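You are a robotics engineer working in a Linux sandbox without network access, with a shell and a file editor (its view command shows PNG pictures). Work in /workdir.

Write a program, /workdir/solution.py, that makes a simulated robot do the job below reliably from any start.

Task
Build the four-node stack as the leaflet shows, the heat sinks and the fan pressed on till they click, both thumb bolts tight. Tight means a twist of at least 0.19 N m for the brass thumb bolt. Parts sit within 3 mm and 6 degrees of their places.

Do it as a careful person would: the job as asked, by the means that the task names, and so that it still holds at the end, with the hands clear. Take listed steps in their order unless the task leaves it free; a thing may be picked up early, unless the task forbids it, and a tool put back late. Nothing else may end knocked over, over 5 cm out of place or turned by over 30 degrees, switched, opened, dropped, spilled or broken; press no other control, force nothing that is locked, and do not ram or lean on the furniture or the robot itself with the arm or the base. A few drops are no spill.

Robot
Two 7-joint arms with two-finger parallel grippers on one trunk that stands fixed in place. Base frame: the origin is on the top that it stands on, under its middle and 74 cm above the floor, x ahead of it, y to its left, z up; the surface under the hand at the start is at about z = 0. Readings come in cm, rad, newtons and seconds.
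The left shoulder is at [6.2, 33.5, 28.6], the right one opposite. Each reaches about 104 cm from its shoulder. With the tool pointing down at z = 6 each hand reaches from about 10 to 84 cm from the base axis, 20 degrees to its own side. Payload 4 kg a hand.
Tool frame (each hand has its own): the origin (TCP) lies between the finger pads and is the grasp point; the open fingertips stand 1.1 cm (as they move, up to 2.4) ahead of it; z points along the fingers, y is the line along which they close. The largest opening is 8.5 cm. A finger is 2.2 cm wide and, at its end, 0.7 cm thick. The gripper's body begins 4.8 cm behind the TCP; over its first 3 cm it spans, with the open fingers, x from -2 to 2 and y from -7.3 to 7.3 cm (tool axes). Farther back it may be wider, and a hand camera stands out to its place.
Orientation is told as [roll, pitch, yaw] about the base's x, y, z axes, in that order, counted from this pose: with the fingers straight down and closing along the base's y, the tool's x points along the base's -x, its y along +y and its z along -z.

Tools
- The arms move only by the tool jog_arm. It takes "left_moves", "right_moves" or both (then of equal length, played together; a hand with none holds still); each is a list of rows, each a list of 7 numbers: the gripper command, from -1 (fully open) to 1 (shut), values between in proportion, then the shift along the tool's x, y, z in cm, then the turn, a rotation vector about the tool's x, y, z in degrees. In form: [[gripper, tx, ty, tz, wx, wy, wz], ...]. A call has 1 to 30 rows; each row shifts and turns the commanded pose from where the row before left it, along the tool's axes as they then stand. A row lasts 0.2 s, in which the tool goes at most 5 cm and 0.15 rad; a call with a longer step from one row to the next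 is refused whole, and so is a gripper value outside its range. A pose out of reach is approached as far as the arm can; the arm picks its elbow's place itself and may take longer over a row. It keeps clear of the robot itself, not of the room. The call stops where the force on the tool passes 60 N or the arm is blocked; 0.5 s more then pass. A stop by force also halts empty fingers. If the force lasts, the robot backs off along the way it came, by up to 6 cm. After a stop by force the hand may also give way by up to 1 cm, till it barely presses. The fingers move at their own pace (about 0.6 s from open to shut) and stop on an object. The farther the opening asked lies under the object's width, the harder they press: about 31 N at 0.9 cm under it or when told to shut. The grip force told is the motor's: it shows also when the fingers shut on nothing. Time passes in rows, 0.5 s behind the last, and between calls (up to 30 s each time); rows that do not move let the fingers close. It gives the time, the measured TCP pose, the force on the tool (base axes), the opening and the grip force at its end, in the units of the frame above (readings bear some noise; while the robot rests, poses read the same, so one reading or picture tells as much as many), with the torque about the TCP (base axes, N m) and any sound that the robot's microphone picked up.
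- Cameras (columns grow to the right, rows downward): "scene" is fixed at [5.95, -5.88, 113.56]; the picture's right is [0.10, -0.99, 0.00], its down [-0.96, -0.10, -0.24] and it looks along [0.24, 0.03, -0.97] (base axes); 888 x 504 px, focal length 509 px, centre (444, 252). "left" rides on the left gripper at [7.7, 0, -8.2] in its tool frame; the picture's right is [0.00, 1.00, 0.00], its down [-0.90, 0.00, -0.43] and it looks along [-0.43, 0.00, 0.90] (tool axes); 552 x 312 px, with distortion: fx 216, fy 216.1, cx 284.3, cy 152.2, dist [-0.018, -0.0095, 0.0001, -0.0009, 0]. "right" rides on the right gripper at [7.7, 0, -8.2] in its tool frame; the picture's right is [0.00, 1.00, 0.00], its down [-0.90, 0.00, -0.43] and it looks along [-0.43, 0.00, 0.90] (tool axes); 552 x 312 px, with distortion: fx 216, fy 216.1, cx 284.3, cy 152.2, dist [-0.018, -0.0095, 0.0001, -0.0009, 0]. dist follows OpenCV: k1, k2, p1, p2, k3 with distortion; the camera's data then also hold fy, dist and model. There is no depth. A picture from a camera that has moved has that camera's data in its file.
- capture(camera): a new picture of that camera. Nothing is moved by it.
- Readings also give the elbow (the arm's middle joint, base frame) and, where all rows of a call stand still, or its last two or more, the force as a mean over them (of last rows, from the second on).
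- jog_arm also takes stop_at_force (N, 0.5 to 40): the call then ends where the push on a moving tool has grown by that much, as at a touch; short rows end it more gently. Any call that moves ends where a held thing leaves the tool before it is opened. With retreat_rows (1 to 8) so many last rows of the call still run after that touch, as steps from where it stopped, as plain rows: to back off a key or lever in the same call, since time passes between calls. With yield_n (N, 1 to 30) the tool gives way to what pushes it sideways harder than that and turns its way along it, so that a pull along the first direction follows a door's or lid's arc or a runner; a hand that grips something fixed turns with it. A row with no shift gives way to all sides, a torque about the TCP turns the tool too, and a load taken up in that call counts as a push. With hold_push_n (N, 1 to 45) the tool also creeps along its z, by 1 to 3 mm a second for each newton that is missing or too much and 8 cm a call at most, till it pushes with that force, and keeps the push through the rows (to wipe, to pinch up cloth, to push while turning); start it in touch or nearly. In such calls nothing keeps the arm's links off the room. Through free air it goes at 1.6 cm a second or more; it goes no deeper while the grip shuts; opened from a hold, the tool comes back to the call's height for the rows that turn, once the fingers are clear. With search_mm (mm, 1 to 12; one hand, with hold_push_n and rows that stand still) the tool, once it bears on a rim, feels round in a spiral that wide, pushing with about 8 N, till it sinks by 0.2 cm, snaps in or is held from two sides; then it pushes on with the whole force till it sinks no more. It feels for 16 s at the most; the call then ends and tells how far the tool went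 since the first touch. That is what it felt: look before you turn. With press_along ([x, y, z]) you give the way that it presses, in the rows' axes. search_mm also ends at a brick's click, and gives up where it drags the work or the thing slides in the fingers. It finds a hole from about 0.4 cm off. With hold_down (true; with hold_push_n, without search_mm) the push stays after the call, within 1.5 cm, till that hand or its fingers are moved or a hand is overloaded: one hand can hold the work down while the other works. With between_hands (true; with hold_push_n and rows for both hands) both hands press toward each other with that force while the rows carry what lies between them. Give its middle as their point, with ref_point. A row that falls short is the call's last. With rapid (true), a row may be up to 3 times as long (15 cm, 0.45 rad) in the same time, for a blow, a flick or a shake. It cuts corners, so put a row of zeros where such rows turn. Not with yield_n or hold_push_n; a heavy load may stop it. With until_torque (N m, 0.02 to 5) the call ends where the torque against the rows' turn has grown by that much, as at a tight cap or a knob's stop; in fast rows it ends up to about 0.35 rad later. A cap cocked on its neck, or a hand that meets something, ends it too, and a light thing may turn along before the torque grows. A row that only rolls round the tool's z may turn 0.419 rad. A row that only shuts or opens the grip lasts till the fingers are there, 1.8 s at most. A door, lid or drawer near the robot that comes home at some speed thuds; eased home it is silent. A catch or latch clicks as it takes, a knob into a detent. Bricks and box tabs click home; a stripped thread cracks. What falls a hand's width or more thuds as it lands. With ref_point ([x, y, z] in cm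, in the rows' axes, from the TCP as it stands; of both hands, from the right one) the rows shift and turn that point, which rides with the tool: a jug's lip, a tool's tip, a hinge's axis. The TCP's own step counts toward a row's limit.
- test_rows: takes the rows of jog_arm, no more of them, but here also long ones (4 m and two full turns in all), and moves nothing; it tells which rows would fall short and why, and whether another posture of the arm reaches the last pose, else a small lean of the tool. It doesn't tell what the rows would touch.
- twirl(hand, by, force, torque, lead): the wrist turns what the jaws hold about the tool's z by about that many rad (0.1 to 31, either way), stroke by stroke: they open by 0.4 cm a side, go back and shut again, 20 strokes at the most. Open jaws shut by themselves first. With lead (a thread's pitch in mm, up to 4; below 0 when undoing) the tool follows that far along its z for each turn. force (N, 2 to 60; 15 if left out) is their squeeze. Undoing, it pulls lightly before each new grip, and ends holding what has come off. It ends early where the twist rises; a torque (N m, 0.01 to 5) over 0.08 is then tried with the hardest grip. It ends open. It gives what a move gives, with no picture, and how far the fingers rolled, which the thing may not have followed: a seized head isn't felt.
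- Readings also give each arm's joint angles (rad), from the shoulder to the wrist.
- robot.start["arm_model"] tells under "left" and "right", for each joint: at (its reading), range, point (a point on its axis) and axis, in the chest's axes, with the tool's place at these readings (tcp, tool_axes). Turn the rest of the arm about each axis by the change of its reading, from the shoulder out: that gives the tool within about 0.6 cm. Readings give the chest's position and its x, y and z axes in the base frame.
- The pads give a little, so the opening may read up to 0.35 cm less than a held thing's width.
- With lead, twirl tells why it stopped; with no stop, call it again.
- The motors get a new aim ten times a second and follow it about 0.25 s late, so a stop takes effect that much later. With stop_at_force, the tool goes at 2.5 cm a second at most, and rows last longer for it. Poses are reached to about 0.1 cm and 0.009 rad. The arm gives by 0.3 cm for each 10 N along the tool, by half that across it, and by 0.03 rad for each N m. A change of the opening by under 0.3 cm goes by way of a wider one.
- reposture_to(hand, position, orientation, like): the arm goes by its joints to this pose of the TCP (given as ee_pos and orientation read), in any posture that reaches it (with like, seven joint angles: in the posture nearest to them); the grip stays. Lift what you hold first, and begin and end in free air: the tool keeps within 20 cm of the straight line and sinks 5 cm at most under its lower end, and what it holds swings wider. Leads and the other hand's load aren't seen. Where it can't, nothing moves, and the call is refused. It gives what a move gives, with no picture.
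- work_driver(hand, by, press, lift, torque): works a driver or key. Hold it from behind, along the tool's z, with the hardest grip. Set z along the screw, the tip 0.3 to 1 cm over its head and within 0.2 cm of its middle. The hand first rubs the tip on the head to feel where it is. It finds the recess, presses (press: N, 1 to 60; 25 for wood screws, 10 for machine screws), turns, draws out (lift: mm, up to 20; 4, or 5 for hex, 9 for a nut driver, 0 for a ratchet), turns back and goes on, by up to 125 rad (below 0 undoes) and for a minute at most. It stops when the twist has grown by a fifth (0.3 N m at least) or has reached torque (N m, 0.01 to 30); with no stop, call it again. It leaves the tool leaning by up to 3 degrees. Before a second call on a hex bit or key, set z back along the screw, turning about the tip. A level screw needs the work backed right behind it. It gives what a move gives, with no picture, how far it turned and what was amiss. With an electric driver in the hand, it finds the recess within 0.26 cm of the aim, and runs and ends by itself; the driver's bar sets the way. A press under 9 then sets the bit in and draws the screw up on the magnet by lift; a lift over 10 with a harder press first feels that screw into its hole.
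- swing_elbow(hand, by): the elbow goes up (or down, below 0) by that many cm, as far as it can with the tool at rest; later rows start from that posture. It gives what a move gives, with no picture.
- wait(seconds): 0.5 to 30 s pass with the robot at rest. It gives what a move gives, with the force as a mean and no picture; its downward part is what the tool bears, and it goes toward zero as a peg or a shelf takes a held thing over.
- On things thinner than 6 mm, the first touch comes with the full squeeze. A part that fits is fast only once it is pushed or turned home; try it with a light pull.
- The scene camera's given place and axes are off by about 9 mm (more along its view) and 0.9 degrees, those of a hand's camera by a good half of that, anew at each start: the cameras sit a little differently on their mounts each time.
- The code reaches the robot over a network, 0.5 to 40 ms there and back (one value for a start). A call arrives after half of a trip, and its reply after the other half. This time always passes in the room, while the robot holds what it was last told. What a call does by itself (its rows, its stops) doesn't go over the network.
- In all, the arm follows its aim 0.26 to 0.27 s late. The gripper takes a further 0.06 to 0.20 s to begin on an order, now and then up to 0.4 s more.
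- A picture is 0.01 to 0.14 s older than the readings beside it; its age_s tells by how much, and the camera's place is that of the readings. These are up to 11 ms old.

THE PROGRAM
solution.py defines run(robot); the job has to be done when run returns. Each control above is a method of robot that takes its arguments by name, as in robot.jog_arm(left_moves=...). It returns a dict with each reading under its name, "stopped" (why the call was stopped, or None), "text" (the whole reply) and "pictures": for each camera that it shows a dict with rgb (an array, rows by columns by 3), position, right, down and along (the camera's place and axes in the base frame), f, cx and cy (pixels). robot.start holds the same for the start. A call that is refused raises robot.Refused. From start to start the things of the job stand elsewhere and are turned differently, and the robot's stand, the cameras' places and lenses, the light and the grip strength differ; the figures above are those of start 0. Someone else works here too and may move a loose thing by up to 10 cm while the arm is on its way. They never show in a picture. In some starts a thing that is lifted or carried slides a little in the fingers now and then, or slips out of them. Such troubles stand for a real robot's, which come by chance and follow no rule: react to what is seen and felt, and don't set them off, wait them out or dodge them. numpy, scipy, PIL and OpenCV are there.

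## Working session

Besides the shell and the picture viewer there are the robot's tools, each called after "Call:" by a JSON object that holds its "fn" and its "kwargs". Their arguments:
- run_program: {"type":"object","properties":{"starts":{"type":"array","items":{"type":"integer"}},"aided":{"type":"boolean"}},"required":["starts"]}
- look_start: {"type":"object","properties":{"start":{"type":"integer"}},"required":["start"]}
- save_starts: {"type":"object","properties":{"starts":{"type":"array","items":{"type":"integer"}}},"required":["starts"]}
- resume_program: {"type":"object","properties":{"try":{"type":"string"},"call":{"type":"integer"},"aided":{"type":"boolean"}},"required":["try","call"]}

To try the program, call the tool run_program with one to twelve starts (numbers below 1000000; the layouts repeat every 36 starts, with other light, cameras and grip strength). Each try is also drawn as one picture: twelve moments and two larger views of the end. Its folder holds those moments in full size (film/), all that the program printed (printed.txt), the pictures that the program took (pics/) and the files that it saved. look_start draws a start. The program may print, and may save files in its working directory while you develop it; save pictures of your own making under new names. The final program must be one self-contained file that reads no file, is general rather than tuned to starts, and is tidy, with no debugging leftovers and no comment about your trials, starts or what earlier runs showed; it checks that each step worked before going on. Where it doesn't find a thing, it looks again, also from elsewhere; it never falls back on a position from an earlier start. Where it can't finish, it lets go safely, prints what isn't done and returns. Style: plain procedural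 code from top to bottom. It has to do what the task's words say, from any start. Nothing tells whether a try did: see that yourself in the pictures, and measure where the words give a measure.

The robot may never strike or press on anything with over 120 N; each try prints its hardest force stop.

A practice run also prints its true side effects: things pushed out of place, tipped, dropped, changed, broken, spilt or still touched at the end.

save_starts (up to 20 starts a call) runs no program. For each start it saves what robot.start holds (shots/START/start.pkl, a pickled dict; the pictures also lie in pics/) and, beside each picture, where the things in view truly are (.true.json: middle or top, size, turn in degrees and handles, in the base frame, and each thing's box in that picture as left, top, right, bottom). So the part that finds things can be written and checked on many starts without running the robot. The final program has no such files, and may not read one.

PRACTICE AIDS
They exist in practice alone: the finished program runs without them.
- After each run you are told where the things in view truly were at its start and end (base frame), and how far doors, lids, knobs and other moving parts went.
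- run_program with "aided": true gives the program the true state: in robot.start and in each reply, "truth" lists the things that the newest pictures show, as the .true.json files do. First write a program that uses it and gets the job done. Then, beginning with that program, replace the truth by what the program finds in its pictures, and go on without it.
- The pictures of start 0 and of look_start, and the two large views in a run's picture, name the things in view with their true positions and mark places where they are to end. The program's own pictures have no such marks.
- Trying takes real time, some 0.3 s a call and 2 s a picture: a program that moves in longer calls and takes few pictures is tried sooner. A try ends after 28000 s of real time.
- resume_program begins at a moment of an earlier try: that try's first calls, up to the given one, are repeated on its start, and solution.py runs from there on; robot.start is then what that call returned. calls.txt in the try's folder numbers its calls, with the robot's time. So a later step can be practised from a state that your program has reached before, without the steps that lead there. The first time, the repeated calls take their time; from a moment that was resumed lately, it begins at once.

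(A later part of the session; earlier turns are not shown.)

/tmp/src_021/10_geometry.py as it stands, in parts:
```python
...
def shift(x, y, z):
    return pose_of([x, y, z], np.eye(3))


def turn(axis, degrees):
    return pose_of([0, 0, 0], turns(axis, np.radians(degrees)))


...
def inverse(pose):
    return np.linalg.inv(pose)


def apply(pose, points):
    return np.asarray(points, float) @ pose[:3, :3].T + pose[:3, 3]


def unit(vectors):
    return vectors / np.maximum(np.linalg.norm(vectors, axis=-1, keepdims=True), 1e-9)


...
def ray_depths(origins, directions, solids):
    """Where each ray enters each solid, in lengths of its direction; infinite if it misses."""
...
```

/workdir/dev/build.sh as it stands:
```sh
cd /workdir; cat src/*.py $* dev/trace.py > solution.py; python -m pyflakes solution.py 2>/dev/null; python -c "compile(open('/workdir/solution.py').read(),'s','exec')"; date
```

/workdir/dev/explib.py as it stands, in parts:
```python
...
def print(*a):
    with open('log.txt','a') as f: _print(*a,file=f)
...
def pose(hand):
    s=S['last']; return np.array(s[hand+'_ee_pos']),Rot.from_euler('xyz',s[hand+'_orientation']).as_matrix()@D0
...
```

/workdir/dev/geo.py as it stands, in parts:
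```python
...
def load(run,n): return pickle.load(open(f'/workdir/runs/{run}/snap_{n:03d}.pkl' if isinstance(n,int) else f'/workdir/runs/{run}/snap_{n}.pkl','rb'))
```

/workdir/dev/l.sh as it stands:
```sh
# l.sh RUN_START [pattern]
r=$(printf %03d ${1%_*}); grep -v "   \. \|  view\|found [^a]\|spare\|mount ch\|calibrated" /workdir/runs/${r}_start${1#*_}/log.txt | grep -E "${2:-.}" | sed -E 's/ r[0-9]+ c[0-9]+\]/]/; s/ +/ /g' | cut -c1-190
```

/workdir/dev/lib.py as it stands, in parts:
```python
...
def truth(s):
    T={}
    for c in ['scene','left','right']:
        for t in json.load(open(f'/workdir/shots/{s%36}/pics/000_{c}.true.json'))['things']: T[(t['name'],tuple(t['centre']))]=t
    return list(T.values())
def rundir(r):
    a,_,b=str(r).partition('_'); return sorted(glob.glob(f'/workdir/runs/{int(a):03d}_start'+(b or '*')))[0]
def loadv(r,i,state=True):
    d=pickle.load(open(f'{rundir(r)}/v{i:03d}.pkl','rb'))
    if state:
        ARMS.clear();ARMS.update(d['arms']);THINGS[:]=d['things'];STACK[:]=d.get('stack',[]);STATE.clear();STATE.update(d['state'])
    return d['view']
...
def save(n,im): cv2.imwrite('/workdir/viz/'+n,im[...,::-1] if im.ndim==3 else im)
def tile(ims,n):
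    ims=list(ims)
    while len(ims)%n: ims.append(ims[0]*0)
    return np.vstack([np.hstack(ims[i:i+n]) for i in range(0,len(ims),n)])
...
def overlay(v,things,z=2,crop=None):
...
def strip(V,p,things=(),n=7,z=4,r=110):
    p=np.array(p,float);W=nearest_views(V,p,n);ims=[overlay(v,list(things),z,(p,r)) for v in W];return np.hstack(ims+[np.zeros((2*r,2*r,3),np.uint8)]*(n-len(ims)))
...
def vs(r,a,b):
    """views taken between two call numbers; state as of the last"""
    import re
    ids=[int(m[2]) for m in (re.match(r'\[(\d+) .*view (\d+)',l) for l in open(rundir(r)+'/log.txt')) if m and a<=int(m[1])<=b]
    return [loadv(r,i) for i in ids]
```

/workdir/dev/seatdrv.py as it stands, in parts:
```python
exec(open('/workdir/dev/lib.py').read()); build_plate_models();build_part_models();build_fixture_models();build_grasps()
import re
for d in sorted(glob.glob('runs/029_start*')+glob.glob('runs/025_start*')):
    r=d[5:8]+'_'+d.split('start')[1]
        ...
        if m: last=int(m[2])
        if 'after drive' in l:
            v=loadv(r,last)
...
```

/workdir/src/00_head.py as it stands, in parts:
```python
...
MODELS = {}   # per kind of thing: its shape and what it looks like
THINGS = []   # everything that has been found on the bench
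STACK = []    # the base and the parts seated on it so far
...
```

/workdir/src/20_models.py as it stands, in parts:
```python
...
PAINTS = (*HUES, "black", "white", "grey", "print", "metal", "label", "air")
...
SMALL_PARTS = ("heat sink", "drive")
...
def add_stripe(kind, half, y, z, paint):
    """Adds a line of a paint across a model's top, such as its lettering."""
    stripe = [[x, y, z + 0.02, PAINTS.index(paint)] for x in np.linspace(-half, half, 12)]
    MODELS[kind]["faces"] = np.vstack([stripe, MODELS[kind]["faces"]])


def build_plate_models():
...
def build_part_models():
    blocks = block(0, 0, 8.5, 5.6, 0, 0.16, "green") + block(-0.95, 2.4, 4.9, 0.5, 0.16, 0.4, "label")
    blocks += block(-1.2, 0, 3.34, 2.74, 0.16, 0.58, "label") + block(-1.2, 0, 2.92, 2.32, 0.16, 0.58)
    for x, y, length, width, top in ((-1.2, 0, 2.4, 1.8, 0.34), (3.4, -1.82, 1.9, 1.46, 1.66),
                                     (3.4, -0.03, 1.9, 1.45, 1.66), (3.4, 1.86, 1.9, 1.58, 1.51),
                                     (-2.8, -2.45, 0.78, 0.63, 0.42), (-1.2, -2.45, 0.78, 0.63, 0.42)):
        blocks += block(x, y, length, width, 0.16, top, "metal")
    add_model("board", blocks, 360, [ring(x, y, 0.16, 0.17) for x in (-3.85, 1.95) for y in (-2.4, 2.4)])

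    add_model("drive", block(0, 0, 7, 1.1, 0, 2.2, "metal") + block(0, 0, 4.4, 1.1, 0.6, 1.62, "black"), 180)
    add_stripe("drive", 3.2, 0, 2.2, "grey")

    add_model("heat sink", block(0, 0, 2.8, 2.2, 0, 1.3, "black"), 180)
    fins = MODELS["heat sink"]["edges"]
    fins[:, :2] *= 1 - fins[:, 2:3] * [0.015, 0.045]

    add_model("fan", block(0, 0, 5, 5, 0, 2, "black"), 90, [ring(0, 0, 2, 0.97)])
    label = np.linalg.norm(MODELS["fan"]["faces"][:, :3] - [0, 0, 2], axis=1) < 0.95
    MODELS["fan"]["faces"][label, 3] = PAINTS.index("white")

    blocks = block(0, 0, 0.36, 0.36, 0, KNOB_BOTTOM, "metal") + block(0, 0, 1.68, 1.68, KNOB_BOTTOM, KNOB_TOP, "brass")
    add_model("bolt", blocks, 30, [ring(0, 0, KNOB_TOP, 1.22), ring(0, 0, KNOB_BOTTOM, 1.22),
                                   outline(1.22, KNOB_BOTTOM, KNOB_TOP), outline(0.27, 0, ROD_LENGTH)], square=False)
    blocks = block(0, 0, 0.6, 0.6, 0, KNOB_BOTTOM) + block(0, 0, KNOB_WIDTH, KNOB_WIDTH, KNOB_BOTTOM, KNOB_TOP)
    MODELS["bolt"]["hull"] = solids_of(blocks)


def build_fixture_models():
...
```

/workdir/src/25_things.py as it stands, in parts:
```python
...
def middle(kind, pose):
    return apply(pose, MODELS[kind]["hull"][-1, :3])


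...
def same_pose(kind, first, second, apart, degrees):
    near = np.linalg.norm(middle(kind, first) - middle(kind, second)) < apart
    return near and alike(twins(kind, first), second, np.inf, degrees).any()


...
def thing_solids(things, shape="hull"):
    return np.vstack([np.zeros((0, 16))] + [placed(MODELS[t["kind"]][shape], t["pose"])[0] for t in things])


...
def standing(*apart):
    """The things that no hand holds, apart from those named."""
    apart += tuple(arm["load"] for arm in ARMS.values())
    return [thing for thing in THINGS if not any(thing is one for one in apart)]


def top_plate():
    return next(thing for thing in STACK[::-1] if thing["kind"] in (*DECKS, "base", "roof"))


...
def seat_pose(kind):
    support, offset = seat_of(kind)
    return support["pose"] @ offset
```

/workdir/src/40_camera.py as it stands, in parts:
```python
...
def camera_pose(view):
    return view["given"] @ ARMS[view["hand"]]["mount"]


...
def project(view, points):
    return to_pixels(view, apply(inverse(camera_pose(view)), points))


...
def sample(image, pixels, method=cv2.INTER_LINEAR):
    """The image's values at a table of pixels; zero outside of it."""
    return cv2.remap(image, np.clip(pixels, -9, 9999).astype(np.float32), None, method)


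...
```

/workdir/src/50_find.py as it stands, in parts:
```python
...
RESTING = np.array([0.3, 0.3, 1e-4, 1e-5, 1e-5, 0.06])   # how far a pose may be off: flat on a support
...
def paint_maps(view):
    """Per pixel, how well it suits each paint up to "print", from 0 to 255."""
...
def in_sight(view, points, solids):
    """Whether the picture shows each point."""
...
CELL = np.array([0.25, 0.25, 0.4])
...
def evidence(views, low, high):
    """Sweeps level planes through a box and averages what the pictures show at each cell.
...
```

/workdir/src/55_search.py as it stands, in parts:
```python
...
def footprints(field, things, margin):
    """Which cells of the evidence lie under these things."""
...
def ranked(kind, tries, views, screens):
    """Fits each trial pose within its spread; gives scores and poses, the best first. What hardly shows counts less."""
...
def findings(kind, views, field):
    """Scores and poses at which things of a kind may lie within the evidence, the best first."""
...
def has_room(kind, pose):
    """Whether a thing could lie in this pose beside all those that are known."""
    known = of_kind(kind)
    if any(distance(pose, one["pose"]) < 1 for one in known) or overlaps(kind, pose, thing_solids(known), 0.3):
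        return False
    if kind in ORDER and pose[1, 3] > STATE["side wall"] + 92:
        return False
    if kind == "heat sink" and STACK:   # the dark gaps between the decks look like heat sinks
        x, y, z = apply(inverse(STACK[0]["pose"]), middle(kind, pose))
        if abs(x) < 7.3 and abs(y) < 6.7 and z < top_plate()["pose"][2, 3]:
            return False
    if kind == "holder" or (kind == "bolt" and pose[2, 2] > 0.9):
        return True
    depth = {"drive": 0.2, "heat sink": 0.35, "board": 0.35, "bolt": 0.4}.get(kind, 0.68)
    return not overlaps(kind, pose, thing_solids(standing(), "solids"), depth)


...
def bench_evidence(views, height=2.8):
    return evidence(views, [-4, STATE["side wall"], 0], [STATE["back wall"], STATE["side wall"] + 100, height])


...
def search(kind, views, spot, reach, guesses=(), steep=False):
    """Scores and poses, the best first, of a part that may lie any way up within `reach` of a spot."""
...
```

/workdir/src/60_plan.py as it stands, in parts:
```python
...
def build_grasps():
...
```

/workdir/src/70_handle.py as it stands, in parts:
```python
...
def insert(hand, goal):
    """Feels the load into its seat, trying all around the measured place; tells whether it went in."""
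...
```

```bash
cd /workdir && cat > dev/seatdrv2.py <<'EOF'
exec(open('/workdir/dev/lib.py').read()); build_plate_models();build_part_models();build_fixture_models();build_grasps()
import re
TOP=np.array([[x,y,2.22] for x in np.linspace(-3.2,3.2,17) for y in (-0.3,0,0.3)])
def share(v,goal,paint):
    pts=apply(goal,TOP); seen=in_sight(v,pts,thing_solids([]))
    eye=camera_pose(v)[:3,3]
    behind=np.isfinite(ray_depths(eye,unit(pts-eye),thing_solids([top_plate()],'solids'))).any(axis=1)
    seen&=behind
    if not seen.any(): return -1,0
    return sample(paint_maps(v)[PAINTS.index(paint)],project(v,pts[seen])[None]).mean()/255, seen.sum()
ims=[]
for d in sorted(glob.glob('runs/029_start*')+glob.glob('runs/025_start*')):
    r=d[5:8]+'_'+d.split('start')[1]
    L=open(d+'/log.txt').read().splitlines(); last=None; out=[];neg=[]
    for l in L:
        m=re.match(r'\[(\d+) .*view (\d+)',l)
        if m: last=int(m[2])
        if 'after drive' in l or 'after board' in l:
            v=loadv(r,last)
            goal=seat_pose('drive')
            s,n=share(v,goal,top_plate()['kind'].split()[0])
            (out if 'drive' in l else neg).append(f"{s:.2f}/{n}")
            if 'drive' in l and float(l.split('after drive')[1].split()[0])<0.15: ims.append(overlay(v,[dict(kind='drive',pose=goal)],3,(middle('drive',goal),150)))
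    print(r,*out,'|',*neg)
save('a.png',tile(ims[:12],6))
EOF
python dev/seatdrv2.py
```

```text
025_106 0.00/51 0.03/51 0.02/51 | 1.00/51 1.00/14 0.35/13 -1.00/0
025_129 0.00/51 0.00/51 0.00/51 0.01/51 | 1.00/15 0.97/51 0.66/17 0.75/51
025_131 0.00/51 0.01/51 0.00/51 0.00/51 0.01/51 0.04/51 | 1.00/18 1.00/18 0.93/51 -1.00/0
025_139 0.00/51 0.00/51 0.00/51 0.01/51 0.00/51 0.15/51 0.01/51 | 1.00/10 1.00/10 0.65/35 0.98/51
025_73 0.00/51 0.00/51 0.03/51 0.00/51 | 1.00/51 1.00/19 0.76/34 -1.00/0
025_75 0.00/51 0.00/51 0.01/51 0.00/51 0.03/51 0.00/51 | 1.00/16 0.98/51 0.98/27 0.96/15
025_78 0.00/51 0.01/51 0.01/51 0.01/51 0.00/51 | 1.00/51 1.00/51 0.76/51 1.00/51
025_80 0.00/51 0.00/51 0.01/51 0.00/51 | 1.00/15 1.00/51 -1.00/0 -1.00/0
025_84 0.00/51 0.00/51 0.00/51 | 1.00/15 1.00/7 0.98/35
025_87 0.00/51 0.00/51 0.00/51 0.02/51 | 1.00/51 1.00/22 0.58/51 1.00/17
025_91 0.00/51 0.02/51 0.00/51 0.00/51 | 1.00/14 1.00/15 0.92/24 0.95/51
025_97 0.00/50 0.00/51 0.00/34 0.00/51 0.00/51 | 1.00/35 1.00/51 0.98/26 0.71/51
029_216 0.00/51 0.00/51 0.00/51 0.00/51 | 1.00/20 1.00/51 0.72/51 -1.00/0
029_220 0.00/51 0.00/51 0.00/51 0.00/51 0.01/51 | 0.91/23 1.00/51 0.55/51 1.00/51
029_225 0.00/51 0.00/51 0.01/51 0.00/51 | 1.00/7 0.92/51 1.00/51 0.66/36 1.00/51
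029_227 0.00/51 0.00/51 0.02/51 0.00/51 | 1.00/34 1.00/17 0.78/51 -1.00/0
029_229 0.00/51 0.00/51 0.00/51 0.00/51 | 1.00/14 1.00/36 0.91/16 0.99/16
029_230 0.00/51 0.00/51 0.00/51 0.01/51 | 1.00/51 1.00/10 1.00/51 0.83/36 0.71/11 0.85/51
029_232 0.00/51 0.00/51 0.00/51 0.00/51 | 1.00/51 1.00/51 0.73/12 0.60/51 1.00/51
029_233 0.00/49 0.00/37 0.00/46 0.00/41 | 1.00/35 1.00/20 -1.00/0 1.00/25
029_234 0.00/51 0.00/51 0.01/51 0.00/51 0.00/51 | 0.92/15 1.00/17 1.00/51 0.65/36 0.69/21
029_236 0.00/51 0.00/51 0.00/51 0.03/51 | 1.00/51 1.00/4 1.00/51 0.83/35 1.00/51
029_238 0.00/51 0.00/51 0.00/51 0.00/51 0.00/51 | 1.00/11 1.00/16 0.90/51 1.00/4
029_240 0.00/51 0.02/51 0.01/51 0.00/51 | 1.00/35 -1.00/0 0.75/24 1.00/10
```

View /workdir/viz/a.png

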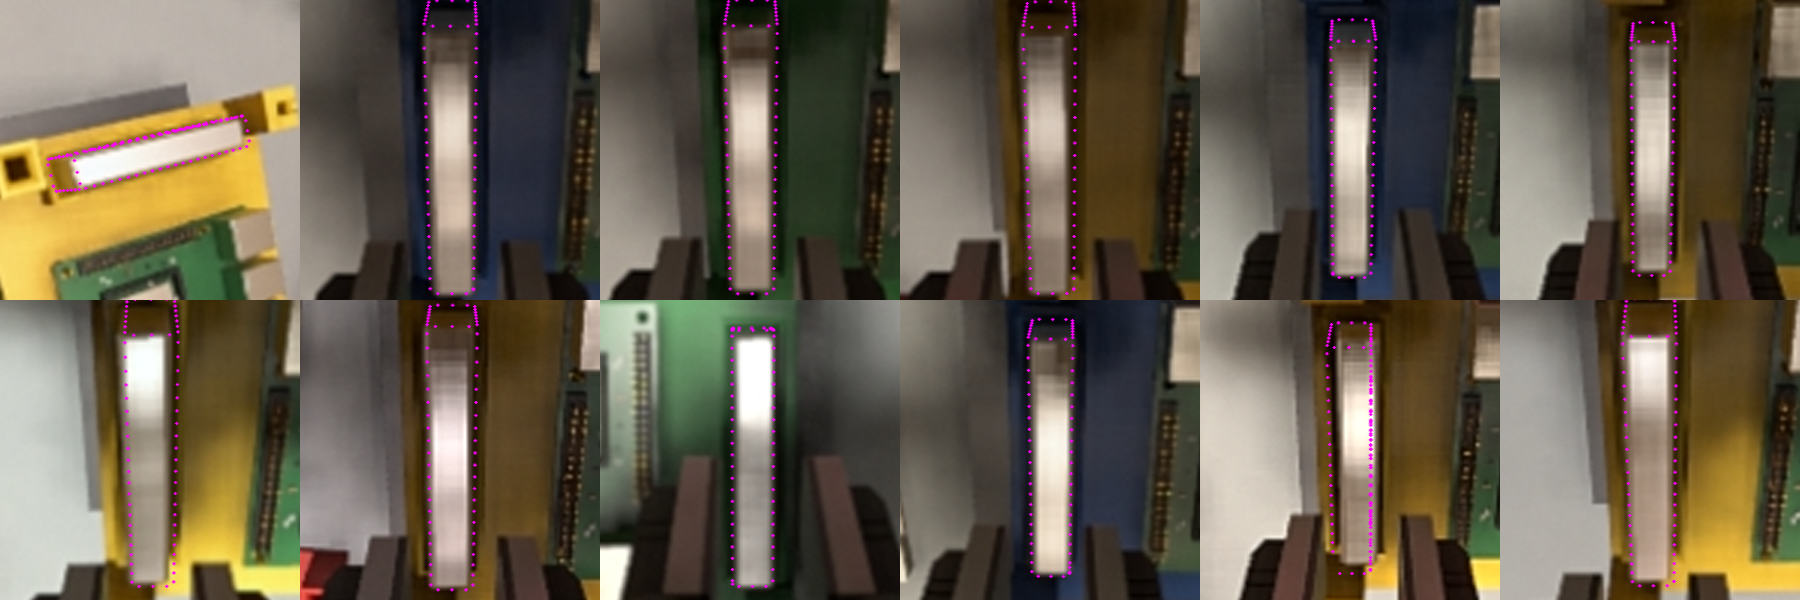

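```bash
cd /workdir && cat dev/drvset.py dev/drv3.py dev/stock.py dev/all.sh; ls -la /tmp/*.pkl | wc -l; sh dev/l.sh 29_240 'found again|MISS|PLAN drive|candidate' | cut -c1-200
```

```text
exec(open('/workdir/dev/lib.py').read())
import re
build_plate_models();build_part_models();build_fixture_models()
def rounds(r,kind):
    ids=[];E=[];prev=[]
    for l in open(rundir(r)+'/log.txt'):
        m=re.search(r'view (\d+)',l)
        if m: ids.append(int(m[1]))
        m=re.search(r'found again (.*?) (\d+) ',l)
        if m and m[1]==kind:
            prev=(prev if m[2]!='13' else [])+ids[-3:];E.append((prev,int(m[2]),l.split()[0][1:]))
    return E
def aim_of(V):
    A=[];B=[]
    for v in V:
        C=camera_pose(v);d=C[:3,:3]@unit(np.array([0,-.2,1]));M=np.eye(3)-np.outer(d,d);A.append(M);B.append(M@C[:3,3])
    return np.linalg.lstsq(np.vstack(A),np.hstack(B),rcond=None)[0]
def truths(r,ids): return [t for i in ids for t in pickle.load(open(f'{rundir(r)}/v{i:03d}.pkl','rb'))['truth'] or []]
if len(sys.argv)>1:
  for r in sys.argv[1:]:
    out=[]
    for ids,reach,c in rounds(r,'drive'):
        V=[loadv(r,i) for i in ids];T=[t for t in truths(r,ids) if 'drive' in t['name']];o=[]
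        for s,p in search('drive',V,aim_of(V[-3:]),reach):
            if len(o)<5 and not any(np.linalg.norm(middle('drive',p)-middle('drive',q))<1.5 for _,q in o): o.append((s,p))
        out.append((r,ids,c,[(s,p,min([np.linalg.norm(middle('drive',p)-t['centre']) for t in T]+[99])) for s,p in o]))
    pickle.dump(out,open(f'/tmp/drv_{r}.pkl','wb'))
exec(open('/workdir/dev/lib.py').read())
build_plate_models();build_part_models();build_fixture_models();F0=MODELS['drive']['faces'].copy()
for r in sys.argv[1:]:
    V=world(r);s=int(r.split('_')[1]);THINGS[:]=[t for t in THINGS if t['kind']!='drive']
    f=f'/tmp/field_{s}.pkl'
    if not os.path.exists(f):
        field=bench_evidence(V,2.8);field["maps"] = field["maps"][..., :int(78 / CELL[1])];pickle.dump(field,open(f,'wb'))
    field=pickle.load(open(f,'rb'));field["maps"][:, :, footprints(field, THINGS, 0.3)] = 0
    T=[shift(*np.array(t['centre'])-[0,0,1.1])@turn(2,t['yaw']) for t in truth(s) if 'drive' in t['name'] and abs(t['centre'][2]-1.1)<.1]
    S=thing_solids(THINGS,'solids');o=[]
    for faces in (F0,F0[12:]):
        MODELS['drive']['faces']=faces
        P=proposals('drive',field,[np.eye(4)],yaws_of('drive'),60,S)
        o.append([min([i for i,p in enumerate(P) if same_pose('drive',p,q,.6,9)],default=99) for q in T])
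    if max(sum(o,[0]))>5: print(r,o)
exec(open('/workdir/dev/lib.py').read())
build_plate_models();build_part_models();build_fixture_models()
for r in sys.argv[1:]:
    V=survey_of(r);L=[]
    LOG=lambda *a:L.append(a)
    t=time.time();take_stock(V);print(r,round(time.time()-t),STATE['side wall'],STATE['back wall'],*[(t['pose'][:2,3]-[STATE['back wall'],STATE['side wall']]).round().astype(int) for t in THINGS if t['kind'] in('leaflet','fan')],end='')
    o={}
    for l in L:
        if l[0]=='found': o.setdefault(l[1][:3],[]).append(f'{l[2]*100:.0f}')
        if l[0]=='  spare' and '(' not in o[l[1][:3]][-1]: o[l[1][:3]].append(f'({l[2]*100:.0f})')
    print('  ',' '.join(k+':'+','.join(v) for k,v in o.items()));[print('  ',c) for c in check(int(r.split('_')[1]))]
    pickle.dump((ARMS,STATE,THINGS),open(f'/workdir/dev/world_{r.split("_")[1]}.pkl','wb'))
# usage: all.sh script  -> runs it on all surveyed layouts, two at a time
export OMP_NUM_THREADS=1 OPENBLAS_NUM_THREADS=1
cat /workdir/dev/surveys.txt | xargs -n 1 -P 2 sh -c "python $* \$0 > /tmp/out_\$0.txt 2>&1"
for r in $(cat /workdir/dev/surveys.txt); do cat /tmp/out_$r.txt; done
126
[65 123s] found again drive 13 0.2 [45.90 -25.03 0.50] yaw 3.7 tilt 0.0 [ 45.9 -25.03 1.6 ]
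[74 147s] found again drive 27 0.25 [45.90 -25.03 0.50] yaw 3.3 tilt 0.0 [ 45.9 -25.03 1.6 ]
[84 192s] found again drive 13 0.11 [62.70 -43.52 -0.00] yaw 10.7 tilt 0.0 [ 62.7 -43.52 1.1 ]
[93 216s] found again drive 27 0.16 [62.69 -43.51 -0.00] yaw 10.8 tilt 0.0 [ 62.69 -43.51 1.1 ]
[105 258s] found again drive 8 0.12 [62.68 -43.60 -0.00] yaw 11.0 tilt 0.0 [ 62.68 -43.6 1.1 ]
[116 293s] found again drive 13 0.17 [44.65 -45.58 -0.00] yaw 6.7 tilt 0.0 [ 44.65 -45.58 1.1 ]
[125 317s] found again drive 27 0.21 [62.72 -43.57 -0.00] yaw 10.0 tilt 0.0 [ 62.72 -43.57 1.1 ]
[136 354s] found again drive 8 0.19 [62.73 -43.62 -0.00] yaw 10.7 tilt 0.0 [ 62.73 -43.62 1.1 ]
[185 477s] PLAN drive seat left 1.1 [45.90 -25.03 0.50] yaw 3.3 tilt 0.0 tool [0.00 -0.00 3.53] yaw 180.0 tilt 180.0 1.9 
[265 655s] PLAN drive seat right 4.1 [62.73 -43.62 -0.00] yaw 10.7 tilt 0.0 tool [1.77 0.00 4.03] yaw 0.0 tilt 170.0 1.9 
[357 820s] PLAN drive detour right 6.6 [33.53 -57.14 -0.00] yaw 150.5 tilt 0.0 to [15.98 9.90 0.00] yaw 114.3 tilt 0.0 tool [0.12 -1.42 2.12] yaw -83.4 tilt 147.0 8.2 
[380 875s] found again drive 13 0.21 [15.92 9.87 -0.00] yaw 108.7 tilt 0.0 [15.92 9.87 1.1 ]
[380 875s] PLAN drive seat left 1.2 [15.92 9.87 -0.00] yaw 108.7 tilt 0.0 tool [-0.23 0.00 3.68] yaw -180.0 tilt 170.0 1.9 
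[465 1057s] found again board 13 0.29 [42.24 9.75 -0.00] yaw -129.5 tilt 0.0 [42.21 9.71 0.83]
[549 1209s] NOTE candidate drive 0.23 [44.68 -45.52 0.00] yaw 5.2 tilt 0.0
[560 1258s] found again drive 13 0.19 [44.67 -45.44 -0.00] yaw -175.2 tilt 0.0 [ 44.67 -45.44 1.1 ]
[569 1288s] found again drive 27 0.17 [44.66 -45.42 -0.00] yaw -174.8 tilt 0.0 [ 44.66 -45.42 1.1 ]
[578 1321s] found again drive 8 0.16 [44.66 -45.47 -0.00] yaw -174.7 tilt 0.0 [ 44.66 -45.47 1.1 ]
[585 1351s] PLAN drive seat right 1.8 [44.66 -45.47 -0.00] yaw -174.7 tilt 0.0 tool [0.00 0.00 3.53] yaw -0.0 tilt 180.0 1.9 
[626 1440s] found again heat sink 13 0.46 [41.13 2.35 -0.00] yaw 160.8 tilt 0.0 [41.13 2.35 0.65]
```

```bash
cd /workdir && cat > /tmp/a.py <<'EOF'
exec(open('/workdir/dev/lib.py').read()); build_plate_models();build_part_models();build_fixture_models();build_grasps()
V=vs('29_240',75,105)
print([t for t in truth(240) if 'drive' in t['name']])
p=shift(62.7,-43.55,0)@turn(2,10.7)
a=strip(V,middle('drive',p),[],6,4,150); b=strip(V,middle('drive',p),[dict(kind='drive',pose=p)],6,4,150)
V=vs('29_240',550,578)
p=shift(44.66,-45.45,0)@turn(2,5.2)
c=strip(V,middle('drive',p),[],6,4,150); d=strip(V,middle('drive',p),[dict(kind='drive',pose=p)],6,4,150)
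save('a.png',np.vstack([a,b,c,d]))
EOF
python /tmp/a.py
```

```text
[{'name': 'silver drive', 'centre': [46.0, -25.0, 1.6], 'size': [7.0, 1.1, 2.2], 'yaw': 3.0, 'tilt': 0, 'foot_top_z': [0.5, 2.7], 'box': [376, 91, 388, 125]}, {'name': 'silver drive', 'centre': [44.7, -45.5, 1.1], 'size': [7.0, 1.1, 2.2], 'yaw': -175.0, 'tilt': 0, 'foot_top_z': [0.0, 2.2], 'box': [283, 83, 290, 117]}, {'name': 'silver drive', 'centre': [33.6, -57.1, 1.1], 'size': [7.0, 1.1, 2.2], 'yaw': 151.0, 'tilt': 0, 'foot_top_z': [0.0, 2.2], 'box': [218, 22, 239, 60]}, {'name': 'silver drive', 'centre': [62.7, -43.6, 1.1], 'size': [7.0, 1.1, 2.2], 'yaw': 10.0, 'tilt': 0, 'foot_top_z': [0.0, 2.2], 'box': [289, 159, 297, 187]}]
```

View /workdir/viz/a.png

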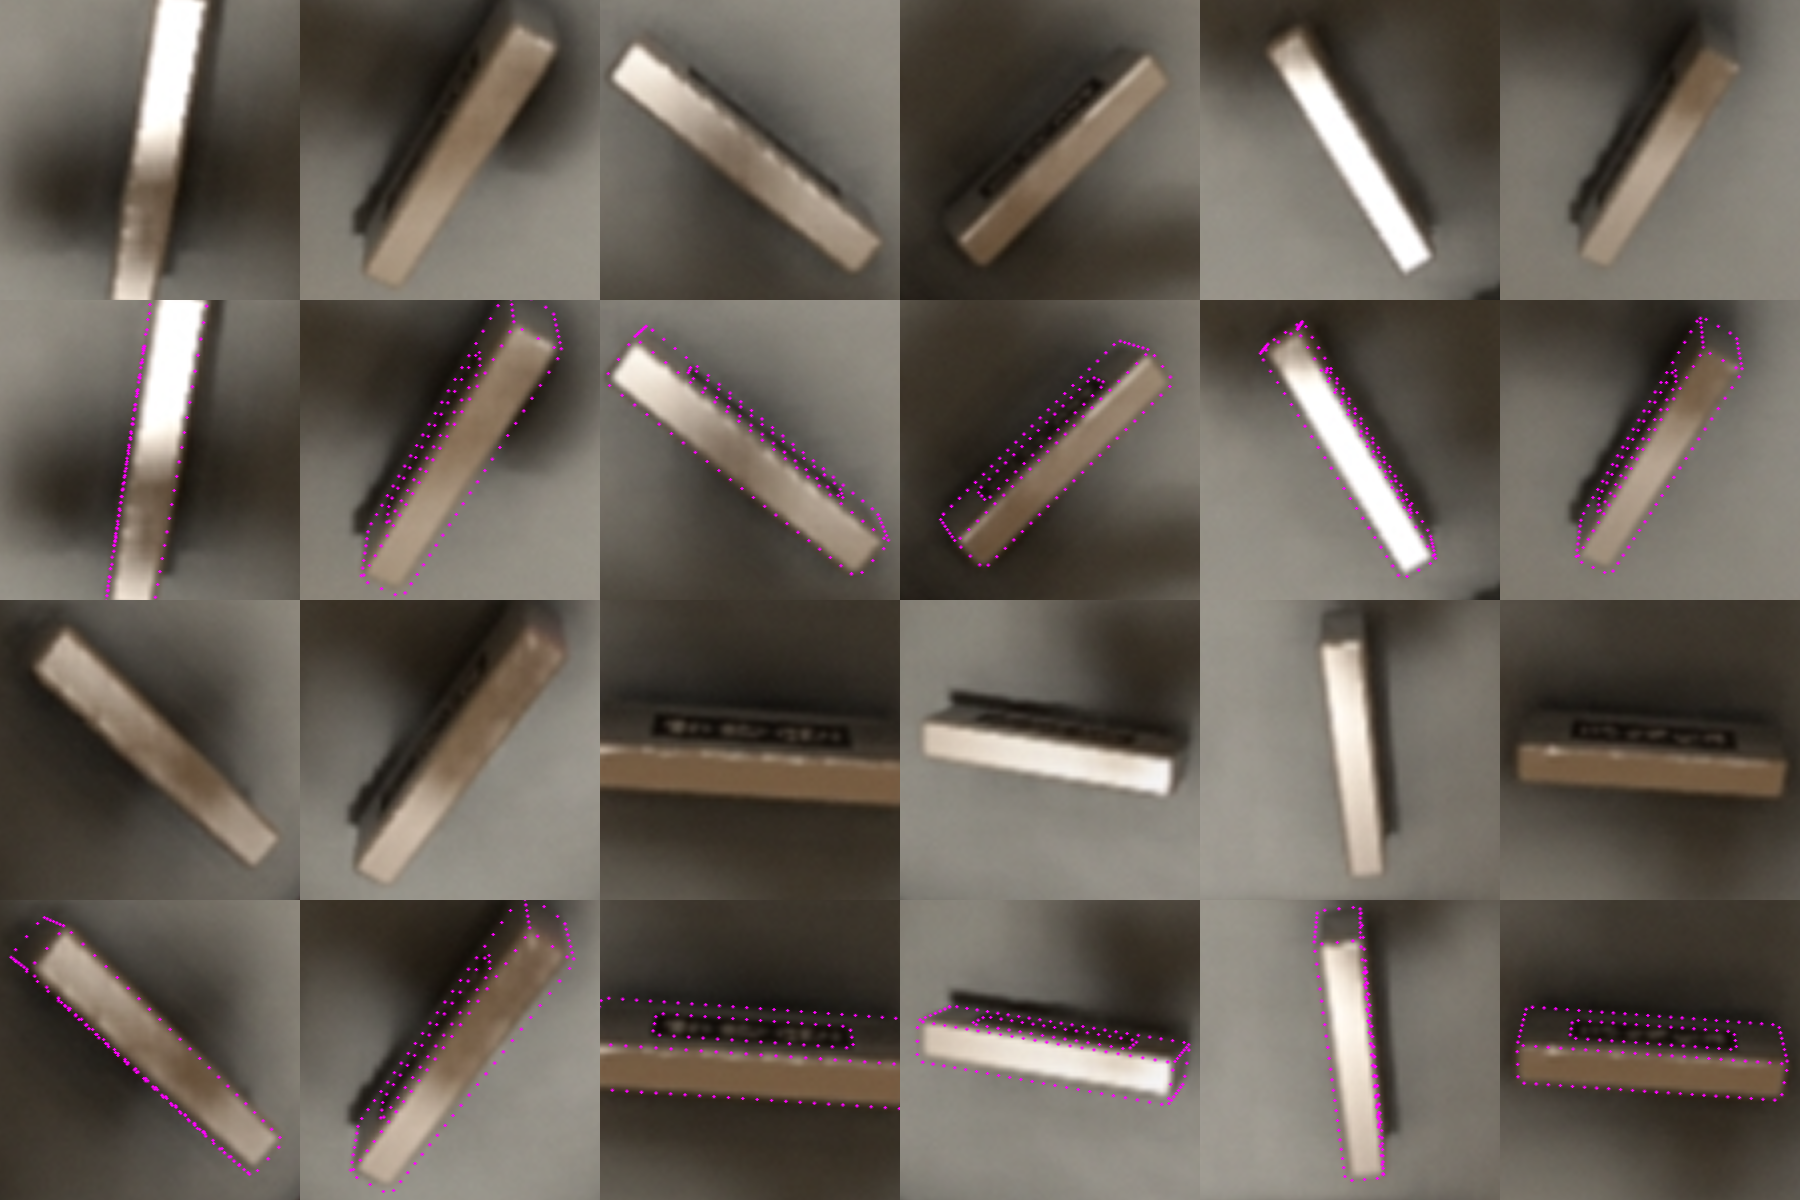

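```bash
cd /workdir && cat > dev/drv4.py <<'EOF'
exec(open('/workdir/dev/lib.py').read())
import re
build_plate_models();build_part_models();build_fixture_models();build_grasps()
E0=MODELS['drive']['edges'].copy()
def variant(b,foot):
    E=E0.copy(); top=E[:,2]>2.19
    E[top,1]*=1-b/0.55; E[top,0]*=1-b/3.5
    keep=(E[:,2]>0.01)|(np.arange(len(E))%4<foot*4)
    MODELS['drive']['edges']=E[keep]
VAR=[(0,1),(0.04,1),(0.08,1),(0.12,1),(0.08,0.5),(0.08,0)]
def rounds(r,kind):
    ids=[];E=[];prev=[]
    for l in open(rundir(r)+'/log.txt'):
        m=re.search(r'view (\d+)',l)
        if m: ids.append(int(m[1]))
        if 'found leaflet' in l and not E: E.append((list(ids),0))
        m=re.search(r'found again (.*?) (\d+) ',l)
        if m and m[1]==kind:
            prev=(prev if m[2]!='13' else [])+ids[-3:];E.append((prev,int(m[2])))
    return E
def aim_of(V):
    A=[];B=[]
    for v in V:
        C=camera_pose(v);d=C[:3,:3]@unit(np.array([0,-.2,1]));M=np.eye(3)-np.outer(d,d);A.append(M);B.append(M@C[:3,3])
    return np.linalg.lstsq(np.vstack(A),np.hstack(B),rcond=None)[0]
def truths(r,ids): return [t for i in ids for t in pickle.load(open(f'{rundir(r)}/v{i:03d}.pkl','rb'))['truth'] or []]
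for r in sys.argv[1:]:
    out=[]
    for ids,reach in rounds(r,'drive'):
        variant(0.08,0.5)
        V=[loadv(r,i) for i in ids];T=[t for t in truths(r,ids) if 'drive' in t['name']]
        if not reach: loadv(r,ids[-1]+1)
        for v in V: v.pop('open',0)
        THINGS[:]=[t for t in THINGS if t['kind']!='drive' or t['seated']]
        if reach:
            s=aim_of(V[-3:]); field=evidence(V,[*s[:2]-reach,0],[*s[:2]+reach,4.4])
        else:
            field=bench_evidence(V,4.4);field["maps"] = field["maps"][..., :int(78 / CELL[1])]
        field["maps"][:, :, footprints(field, THINGS, 0.3)] = 0
        C=[p for s,p in findings('drive',V,field) if has_room('drive',p)]
        o=[]
        for p in C:
            if not any(same_pose('drive',p,q,0.3,4) for q in o) and len(o)<16: o.append(p)
        S=thing_solids(standing(),'solids');res=[]
        for var in VAR:
            variant(*var)
            res.append([(s,min([(np.linalg.norm(middle('drive',p)-t['centre']),tuple(np.round(t['centre']))) for t in T]+[(99,())])) for s,p in ranked('drive',[(p,RESTING) for p in o],V,S)])
        out.append((r,reach,res))
    pickle.dump(out,open(f'/tmp/drv4_{r}.pkl','wb'))
EOF
export OMP_NUM_THREADS=1 OPENBLAS_NUM_THREADS=1
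time (ls -d runs/029_start* runs/025_start* | sed -E 's/runs\/0//; s/start//' | xargs -n 1 -P 2 python dev/drv4.py) 2>&1 | tail
```

```text
Still running in the background as job /tmp/bash_jobs.1000/1dfbdb8654ab (pid 14590).
```

```bash
cd /workdir && cat /tmp/bash_jobs.1000/1dfbdb8654ab/stdout; cat > /tmp/b.py <<'EOF'
import pickle,glob,numpy as np
R=sum((pickle.load(open(f,'rb')) for f in sorted(glob.glob('/tmp/drv4_*.pkl'))),[])
for name,sel in (('survey',lambda r:r==0),('again',lambda r:r>0)):
  for k in range(6):
    T=[];F=[];D=[]
    for r,reach,res in R:
        if not sel(reach): continue
        best={}
        for s,(d,key) in res[k]:
            if d<0.4 and s>best.get(key,(0,))[0]: best[key]=(s,d)
        v=sorted(best.values())[::-1]
        if reach: v=v[:1]
        T+=[s for s,d in v];D+=[d for s,d in v]
        F.append(max([s for s,(d,key) in res[k] if d>2.5]+[0]))
    print(name,k,len(T),np.percentile(T,[0,2,5,10,25,50]).round(2),np.percentile(F,[50,75,90,95,100]).round(2),np.mean(D).round(3),np.mean(np.array(T)[:,None]<np.array(F)).round(4))
EOF
python /tmp/b.py
```

```text
survey 0 96 [0.11 0.13 0.15 0.19 0.2  0.24] [0.08 0.1  0.11 0.12 0.13] 0.079 0.0026
survey 1 96 [0.13 0.16 0.18 0.21 0.24 0.27] [0.08 0.09 0.1  0.13 0.13] 0.076 0.0009
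survey 2 96 [0.14 0.16 0.18 0.21 0.24 0.29] [0.07 0.09 0.11 0.12 0.13] 0.077 0.0
survey 3 96 [0.13 0.14 0.18 0.2  0.23 0.28] [0.07 0.08 0.1  0.1  0.11] 0.079 0.0
survey 4 96 [0.17 0.17 0.2  0.23 0.26 0.3 ] [0.08 0.1  0.11 0.13 0.13] 0.076 0.0
survey 5 96 [0.17 0.18 0.21 0.25 0.26 0.31] [0.1  0.13 0.14 0.16 0.18] 0.077 0.0013
again 0 85 [0.04 0.13 0.16 0.17 0.2  0.24] [0.04 0.07 0.13 0.17 0.36] 0.089 0.0253
again 1 85 [0.03 0.14 0.18 0.2  0.23 0.26] [0.05 0.07 0.12 0.16 0.42] 0.086 0.0217
again 2 85 [0.03 0.14 0.18 0.21 0.24 0.28] [0.04 0.07 0.1  0.15 0.42] 0.085 0.0214
again 3 85 [0.03 0.11 0.19 0.2  0.24 0.27] [0.05 0.07 0.1  0.14 0.42] 0.085 0.0224
again 4 85 [0.03 0.14 0.2  0.21 0.26 0.29] [0.05 0.08 0.12 0.16 0.4 ] 0.084 0.0207
again 5 85 [0.02 0.14 0.2  0.22 0.26 0.3 ] [0.05 0.08 0.12 0.15 0.38] 0.086 0.023
```

```bash
cd /workdir && cat > /tmp/e.py <<'EOF'
import sys; sys.path.insert(0,'dev'); from sub import *
sub('20_','''    add_stripe("drive", 3.2, 0, 2.2, "grey")
''','''    add_stripe("drive", 3.2, 0, 2.2, "grey")
    bevels = MODELS["drive"]["edges"]
    bevels[bevels[:, 2] > 2.19, :2] *= [0.977, 0.855]
''')
EOF
python /tmp/e.py; python dev/seatdrv.py
```

```text
025_106 0.26*0.72 0.17*0.72 0.25*0.72
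025_129 0.45*0.72 0.24*0.72 0.27*0.72 0.28*0.72
025_131 0.57*0.72 0.39*0.74 0.17*0.72 0.48*0.72 0.33*0.49 0.19*0.72
025_139 0.40*0.72 0.37*0.87 0.44*0.72 0.39*0.90 0.43*0.72 0.32*1.00 0.33*0.66
025_73 0.37*0.72 0.44*0.72 0.23*0.72 0.40*0.72
025_75 0.53*0.72 0.37*0.75 0.16*0.72 0.52*0.72 0.29*0.97 0.37*0.72
025_78 0.23*0.72 0.44*0.72 0.41*0.72 0.41*0.72 0.26*0.72
025_80 0.37*0.72 0.43*0.72 0.36*1.00 0.45*0.72
025_84 0.52*0.72 0.47*0.72 0.32*0.72
025_87 0.47*0.72 0.51*0.72 0.21*0.72 0.24*0.72
025_91 0.44*0.72 0.45*0.72 0.25*0.72 0.22*0.72
025_97 0.18*0.72 0.63*0.72 0.20*0.88 0.26*0.72 0.24*0.72
029_216 0.32*0.72 0.27*0.72 0.18*0.72 0.24*0.72
029_220 0.53*0.72 0.39*0.90 0.17*0.72 0.42*0.60 0.13*0.72
029_225 0.36*0.72 0.46*0.72 0.30*0.72 0.43*0.72
029_227 0.28*0.72 0.27*0.72 0.20*0.72 0.35*0.72
029_229 0.23*0.72 0.33*0.72 0.28*0.72 0.22*0.72
029_230 0.59*0.72 0.53*0.72 0.40*0.72 0.20*0.72
029_232 0.26*0.72 0.47*0.72 0.43*0.72 0.42*0.72
029_233 0.25*0.72 0.25*0.72 0.22*0.72 0.25*0.72
029_234 0.35*0.72 0.46*0.72 0.37*0.72 0.37*0.85 0.36*0.72
029_236 0.50*0.72 0.54*0.72 0.39*0.72 0.21*0.72
029_238 0.46*0.72 0.43*0.72 0.40*0.72 0.32*0.88 0.43*0.72
029_240 0.30*0.72 0.16*0.72 0.23*0.72 0.13*0.72
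```

```bash
cd /workdir && cat > /tmp/e.py <<'EOF'
import sys; sys.path.insert(0,'dev'); from sub import *
sub('20_','[0.977, 0.855]','[0.986, 0.91]')
EOF
python /tmp/e.py; python dev/seatdrv.py
```

```text
025_106 0.45*0.72 0.42*0.72 0.39*0.72
025_129 0.52*0.72 0.47*0.72 0.40*0.72 0.32*0.72
025_131 0.54*0.72 0.39*0.74 0.34*0.72 0.42*0.72 0.42*0.47 0.35*0.72
025_139 0.32*0.72 0.34*0.87 0.41*0.72 0.34*0.90 0.29*0.72 0.31*1.03 0.43*0.63
025_73 0.43*0.72 0.41*0.72 0.37*0.72 0.43*0.72
025_75 0.45*0.72 0.32*0.76 0.31*0.72 0.40*0.72 0.25*1.00 0.37*0.72
025_78 0.30*0.72 0.27*0.72 0.35*0.72 0.30*0.72 0.39*0.72
025_80 0.20*0.72 0.29*0.72 0.29*1.04 0.42*0.72
025_84 0.49*0.72 0.48*0.72 0.46*0.72
025_87 0.48*0.72 0.51*0.72 0.38*0.72 0.45*0.72
025_91 0.46*0.72 0.45*0.72 0.41*0.72 0.36*0.72
025_97 0.35*0.72 0.50*0.72 0.23*0.87 0.38*0.72 0.34*0.72
029_216 0.39*0.72 0.42*0.72 0.36*0.72 0.27*0.72
029_220 0.42*0.72 0.36*0.91 0.32*0.72 0.45*0.57 0.31*0.72
029_225 0.51*0.72 0.49*0.72 0.31*0.71 0.45*0.72
029_227 0.45*0.72 0.27*0.72 0.35*0.72 0.52*0.72
029_229 0.40*0.72 0.43*0.72 0.33*0.72 0.39*0.72
029_230 0.51*0.72 0.49*0.72 0.42*0.72 0.35*0.72
029_232 0.45*0.72 0.55*0.72 0.51*0.72 0.52*0.72
029_233 0.42*0.72 0.41*0.72 0.37*0.72 0.34*0.72
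029_234 0.29*0.72 0.37*0.72 0.35*0.72 0.32*0.83 0.42*0.72
029_236 0.47*0.72 0.56*0.72 0.40*0.72 0.28*0.72
029_238 0.44*0.72 0.38*0.72 0.37*0.72 0.23*0.87 0.27*0.72
029_240 0.39*0.72 0.35*0.72 0.37*0.72 0.33*0.72
```

```bash
cd /workdir && cat > /tmp/e.py <<'EOF'
import sys; sys.path.insert(0,'dev'); from sub import *
sub('55_','''    if kind == "heat sink" and STACK:   # the dark gaps between the decks look like heat sinks
        x, y, z = apply(inverse(STACK[0]["pose"]), middle(kind, pose))
        if abs(x) < 7.3 and abs(y) < 6.7 and z < top_plate()["pose"][2, 3]:
            return False
''','''    if kind in SMALL_PARTS and STACK:   # the stack's dark gaps look like heat sinks, and its rims like drives
        x, y, z = apply(inverse(STACK[0]["pose"]), middle(kind, pose))
        beyond, along = max(abs(x) - 7, abs(y) - 6.4), abs(pose[:3, 0] @ STACK[0]["pose"][:3, :2]).max() > 0.998
        if z < top_plate()["pose"][2, 3] and (along and beyond < 0.8 if kind == "drive" else beyond < 0.3):
            return False
''')
EOF
python /tmp/e.py; export OMP_NUM_THREADS=1 OPENBLAS_NUM_THREADS=1; time (echo 29_238 29_240 | xargs -n 1 -P 2 python dev/drvset.py); python - <<'EOF'
import pickle,numpy as np
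for r in ('29_238','29_240'):
    for _,ids,c,o in pickle.load(open(f'/tmp/drv_{r}.pkl','rb')):
        print(r,c,[(round(float(s),2),p[:3,3].round(1).tolist(),round(float(d),1)) for s,p,d in o[:3]])
EOF
```

```text
29_238 293 [(0.23, [32.5, -21.0, 7.2], 0.1), (0.07, [34.7, -33.8, 1.4], 12.0), (0.06, [21.3, -19.1, -0.0], 11.5)]
29_238 303 [(0.23, [32.6, -21.1, 7.3], 0.1), (0.06, [54.5, -14.2, 0.4], 22.3), (0.04, [54.2, -15.5, 2.0], 21.6)]
29_238 313 [(0.25, [32.6, -21.1, 7.2], 0.1), (0.02, [32.7, -28.9, -0.0], 7.9), (0.02, [32.7, -13.1, -0.0], 8.2)]
29_238 373 [(0.29, [32.6, -21.0, 7.3], 0.0), (0.08, [41.4, -19.7, 0.3], 9.1), (0.06, [23.8, -21.7, 8.5], 9.1)]
29_238 383 [(0.3, [32.5, -21.0, 7.3], 0.1), (0.13, [15.6, -24.8, 0.4], 17.0), (0.06, [54.6, -30.2, 0.4], 22.1)]
29_240 65 [(0.22, [45.9, -25.1, 0.5], 0.1), (0.03, [39.4, -32.2, 1.2], 9.5), (0.03, [39.5, -32.0, 2.2], 10.3)]
29_240 74 [(0.26, [45.9, -25.1, 0.5], 0.1), (0.05, [57.8, -48.8, -0.0], 7.2), (0.04, [65.0, -33.5, 1.1], 10.2)]
29_240 84 [(0.13, [62.7, -43.6, -0.0], 0.1), (0.05, [51.5, -54.1, -0.0], 11.0), (0.04, [68.8, -34.9, 0.5], 11.5)]
29_240 93 [(0.21, [62.6, -43.3, -0.1], 0.2), (0.06, [45.0, -22.8, -0.0], 2.4), (0.06, [36.1, -20.9, 2.8], 10.0)]
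29_240 105 [(0.17, [62.7, -43.6, -0.2], 0.3), (0.02, [46.3, -28.9, 0.5], 3.9), (0.01, [60.3, -44.1, 0.0], 2.5)]
29_240 116 [(0.21, [44.6, -45.6, -0.0], 0.1), (0.07, [47.2, -45.3, -0.0], 2.5), (0.02, [41.5, -45.9, -0.0], 3.2)]
29_240 125 [(0.2, [62.7, -43.6, -0.0], 0.1), (0.19, [44.7, -45.5, -0.0], 0.0), (0.12, [30.0, -23.1, 0.8], 15.1)]
29_240 136 [(0.21, [62.8, -43.6, -0.0], 0.1), (0.01, [60.1, -43.8, -0.0], 2.7), (0.01, [65.9, -43.6, -0.0], 3.1)]
29_240 380 [(0.26, [15.8, 9.9, -0.2], 0.2), (0.03, [5.3, 1.5, 0.0], 13.5), (0.03, [46.1, -24.8, 0.5], 20.8)]
29_240 560 [(0.23, [44.7, -45.5, -0.1], 0.1), (0.04, [45.1, -46.4, 1.3], 1.7), (0.03, [47.7, -31.7, 3.2], 15.3)]
29_240 569 [(0.18, [44.7, -45.5, -0.0], 0.0), (0.07, [57.6, -48.2, -0.0], 13.2), (0.05, [32.4, -23.4, 1.1], 8.5)]
29_240 578 [(0.2, [44.7, -45.5, -0.0], 0.0), (0.05, [46.0, -24.7, 0.5], 20.8), (0.01, [43.5, -48.2, 0.0], 3.0)]
real	2m43.992s
user	4m25.881s
sys	0m0.925s
```

```bash
cd /workdir && (nohup sh dev/all.sh dev/stock.py > /tmp/stock.txt 2>&1 &) ; sh dev/build.sh; df -h /workdir | tail -1
```

```text
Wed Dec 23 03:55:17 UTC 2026
/dev/vda        252G   11G   71G  14% /
```

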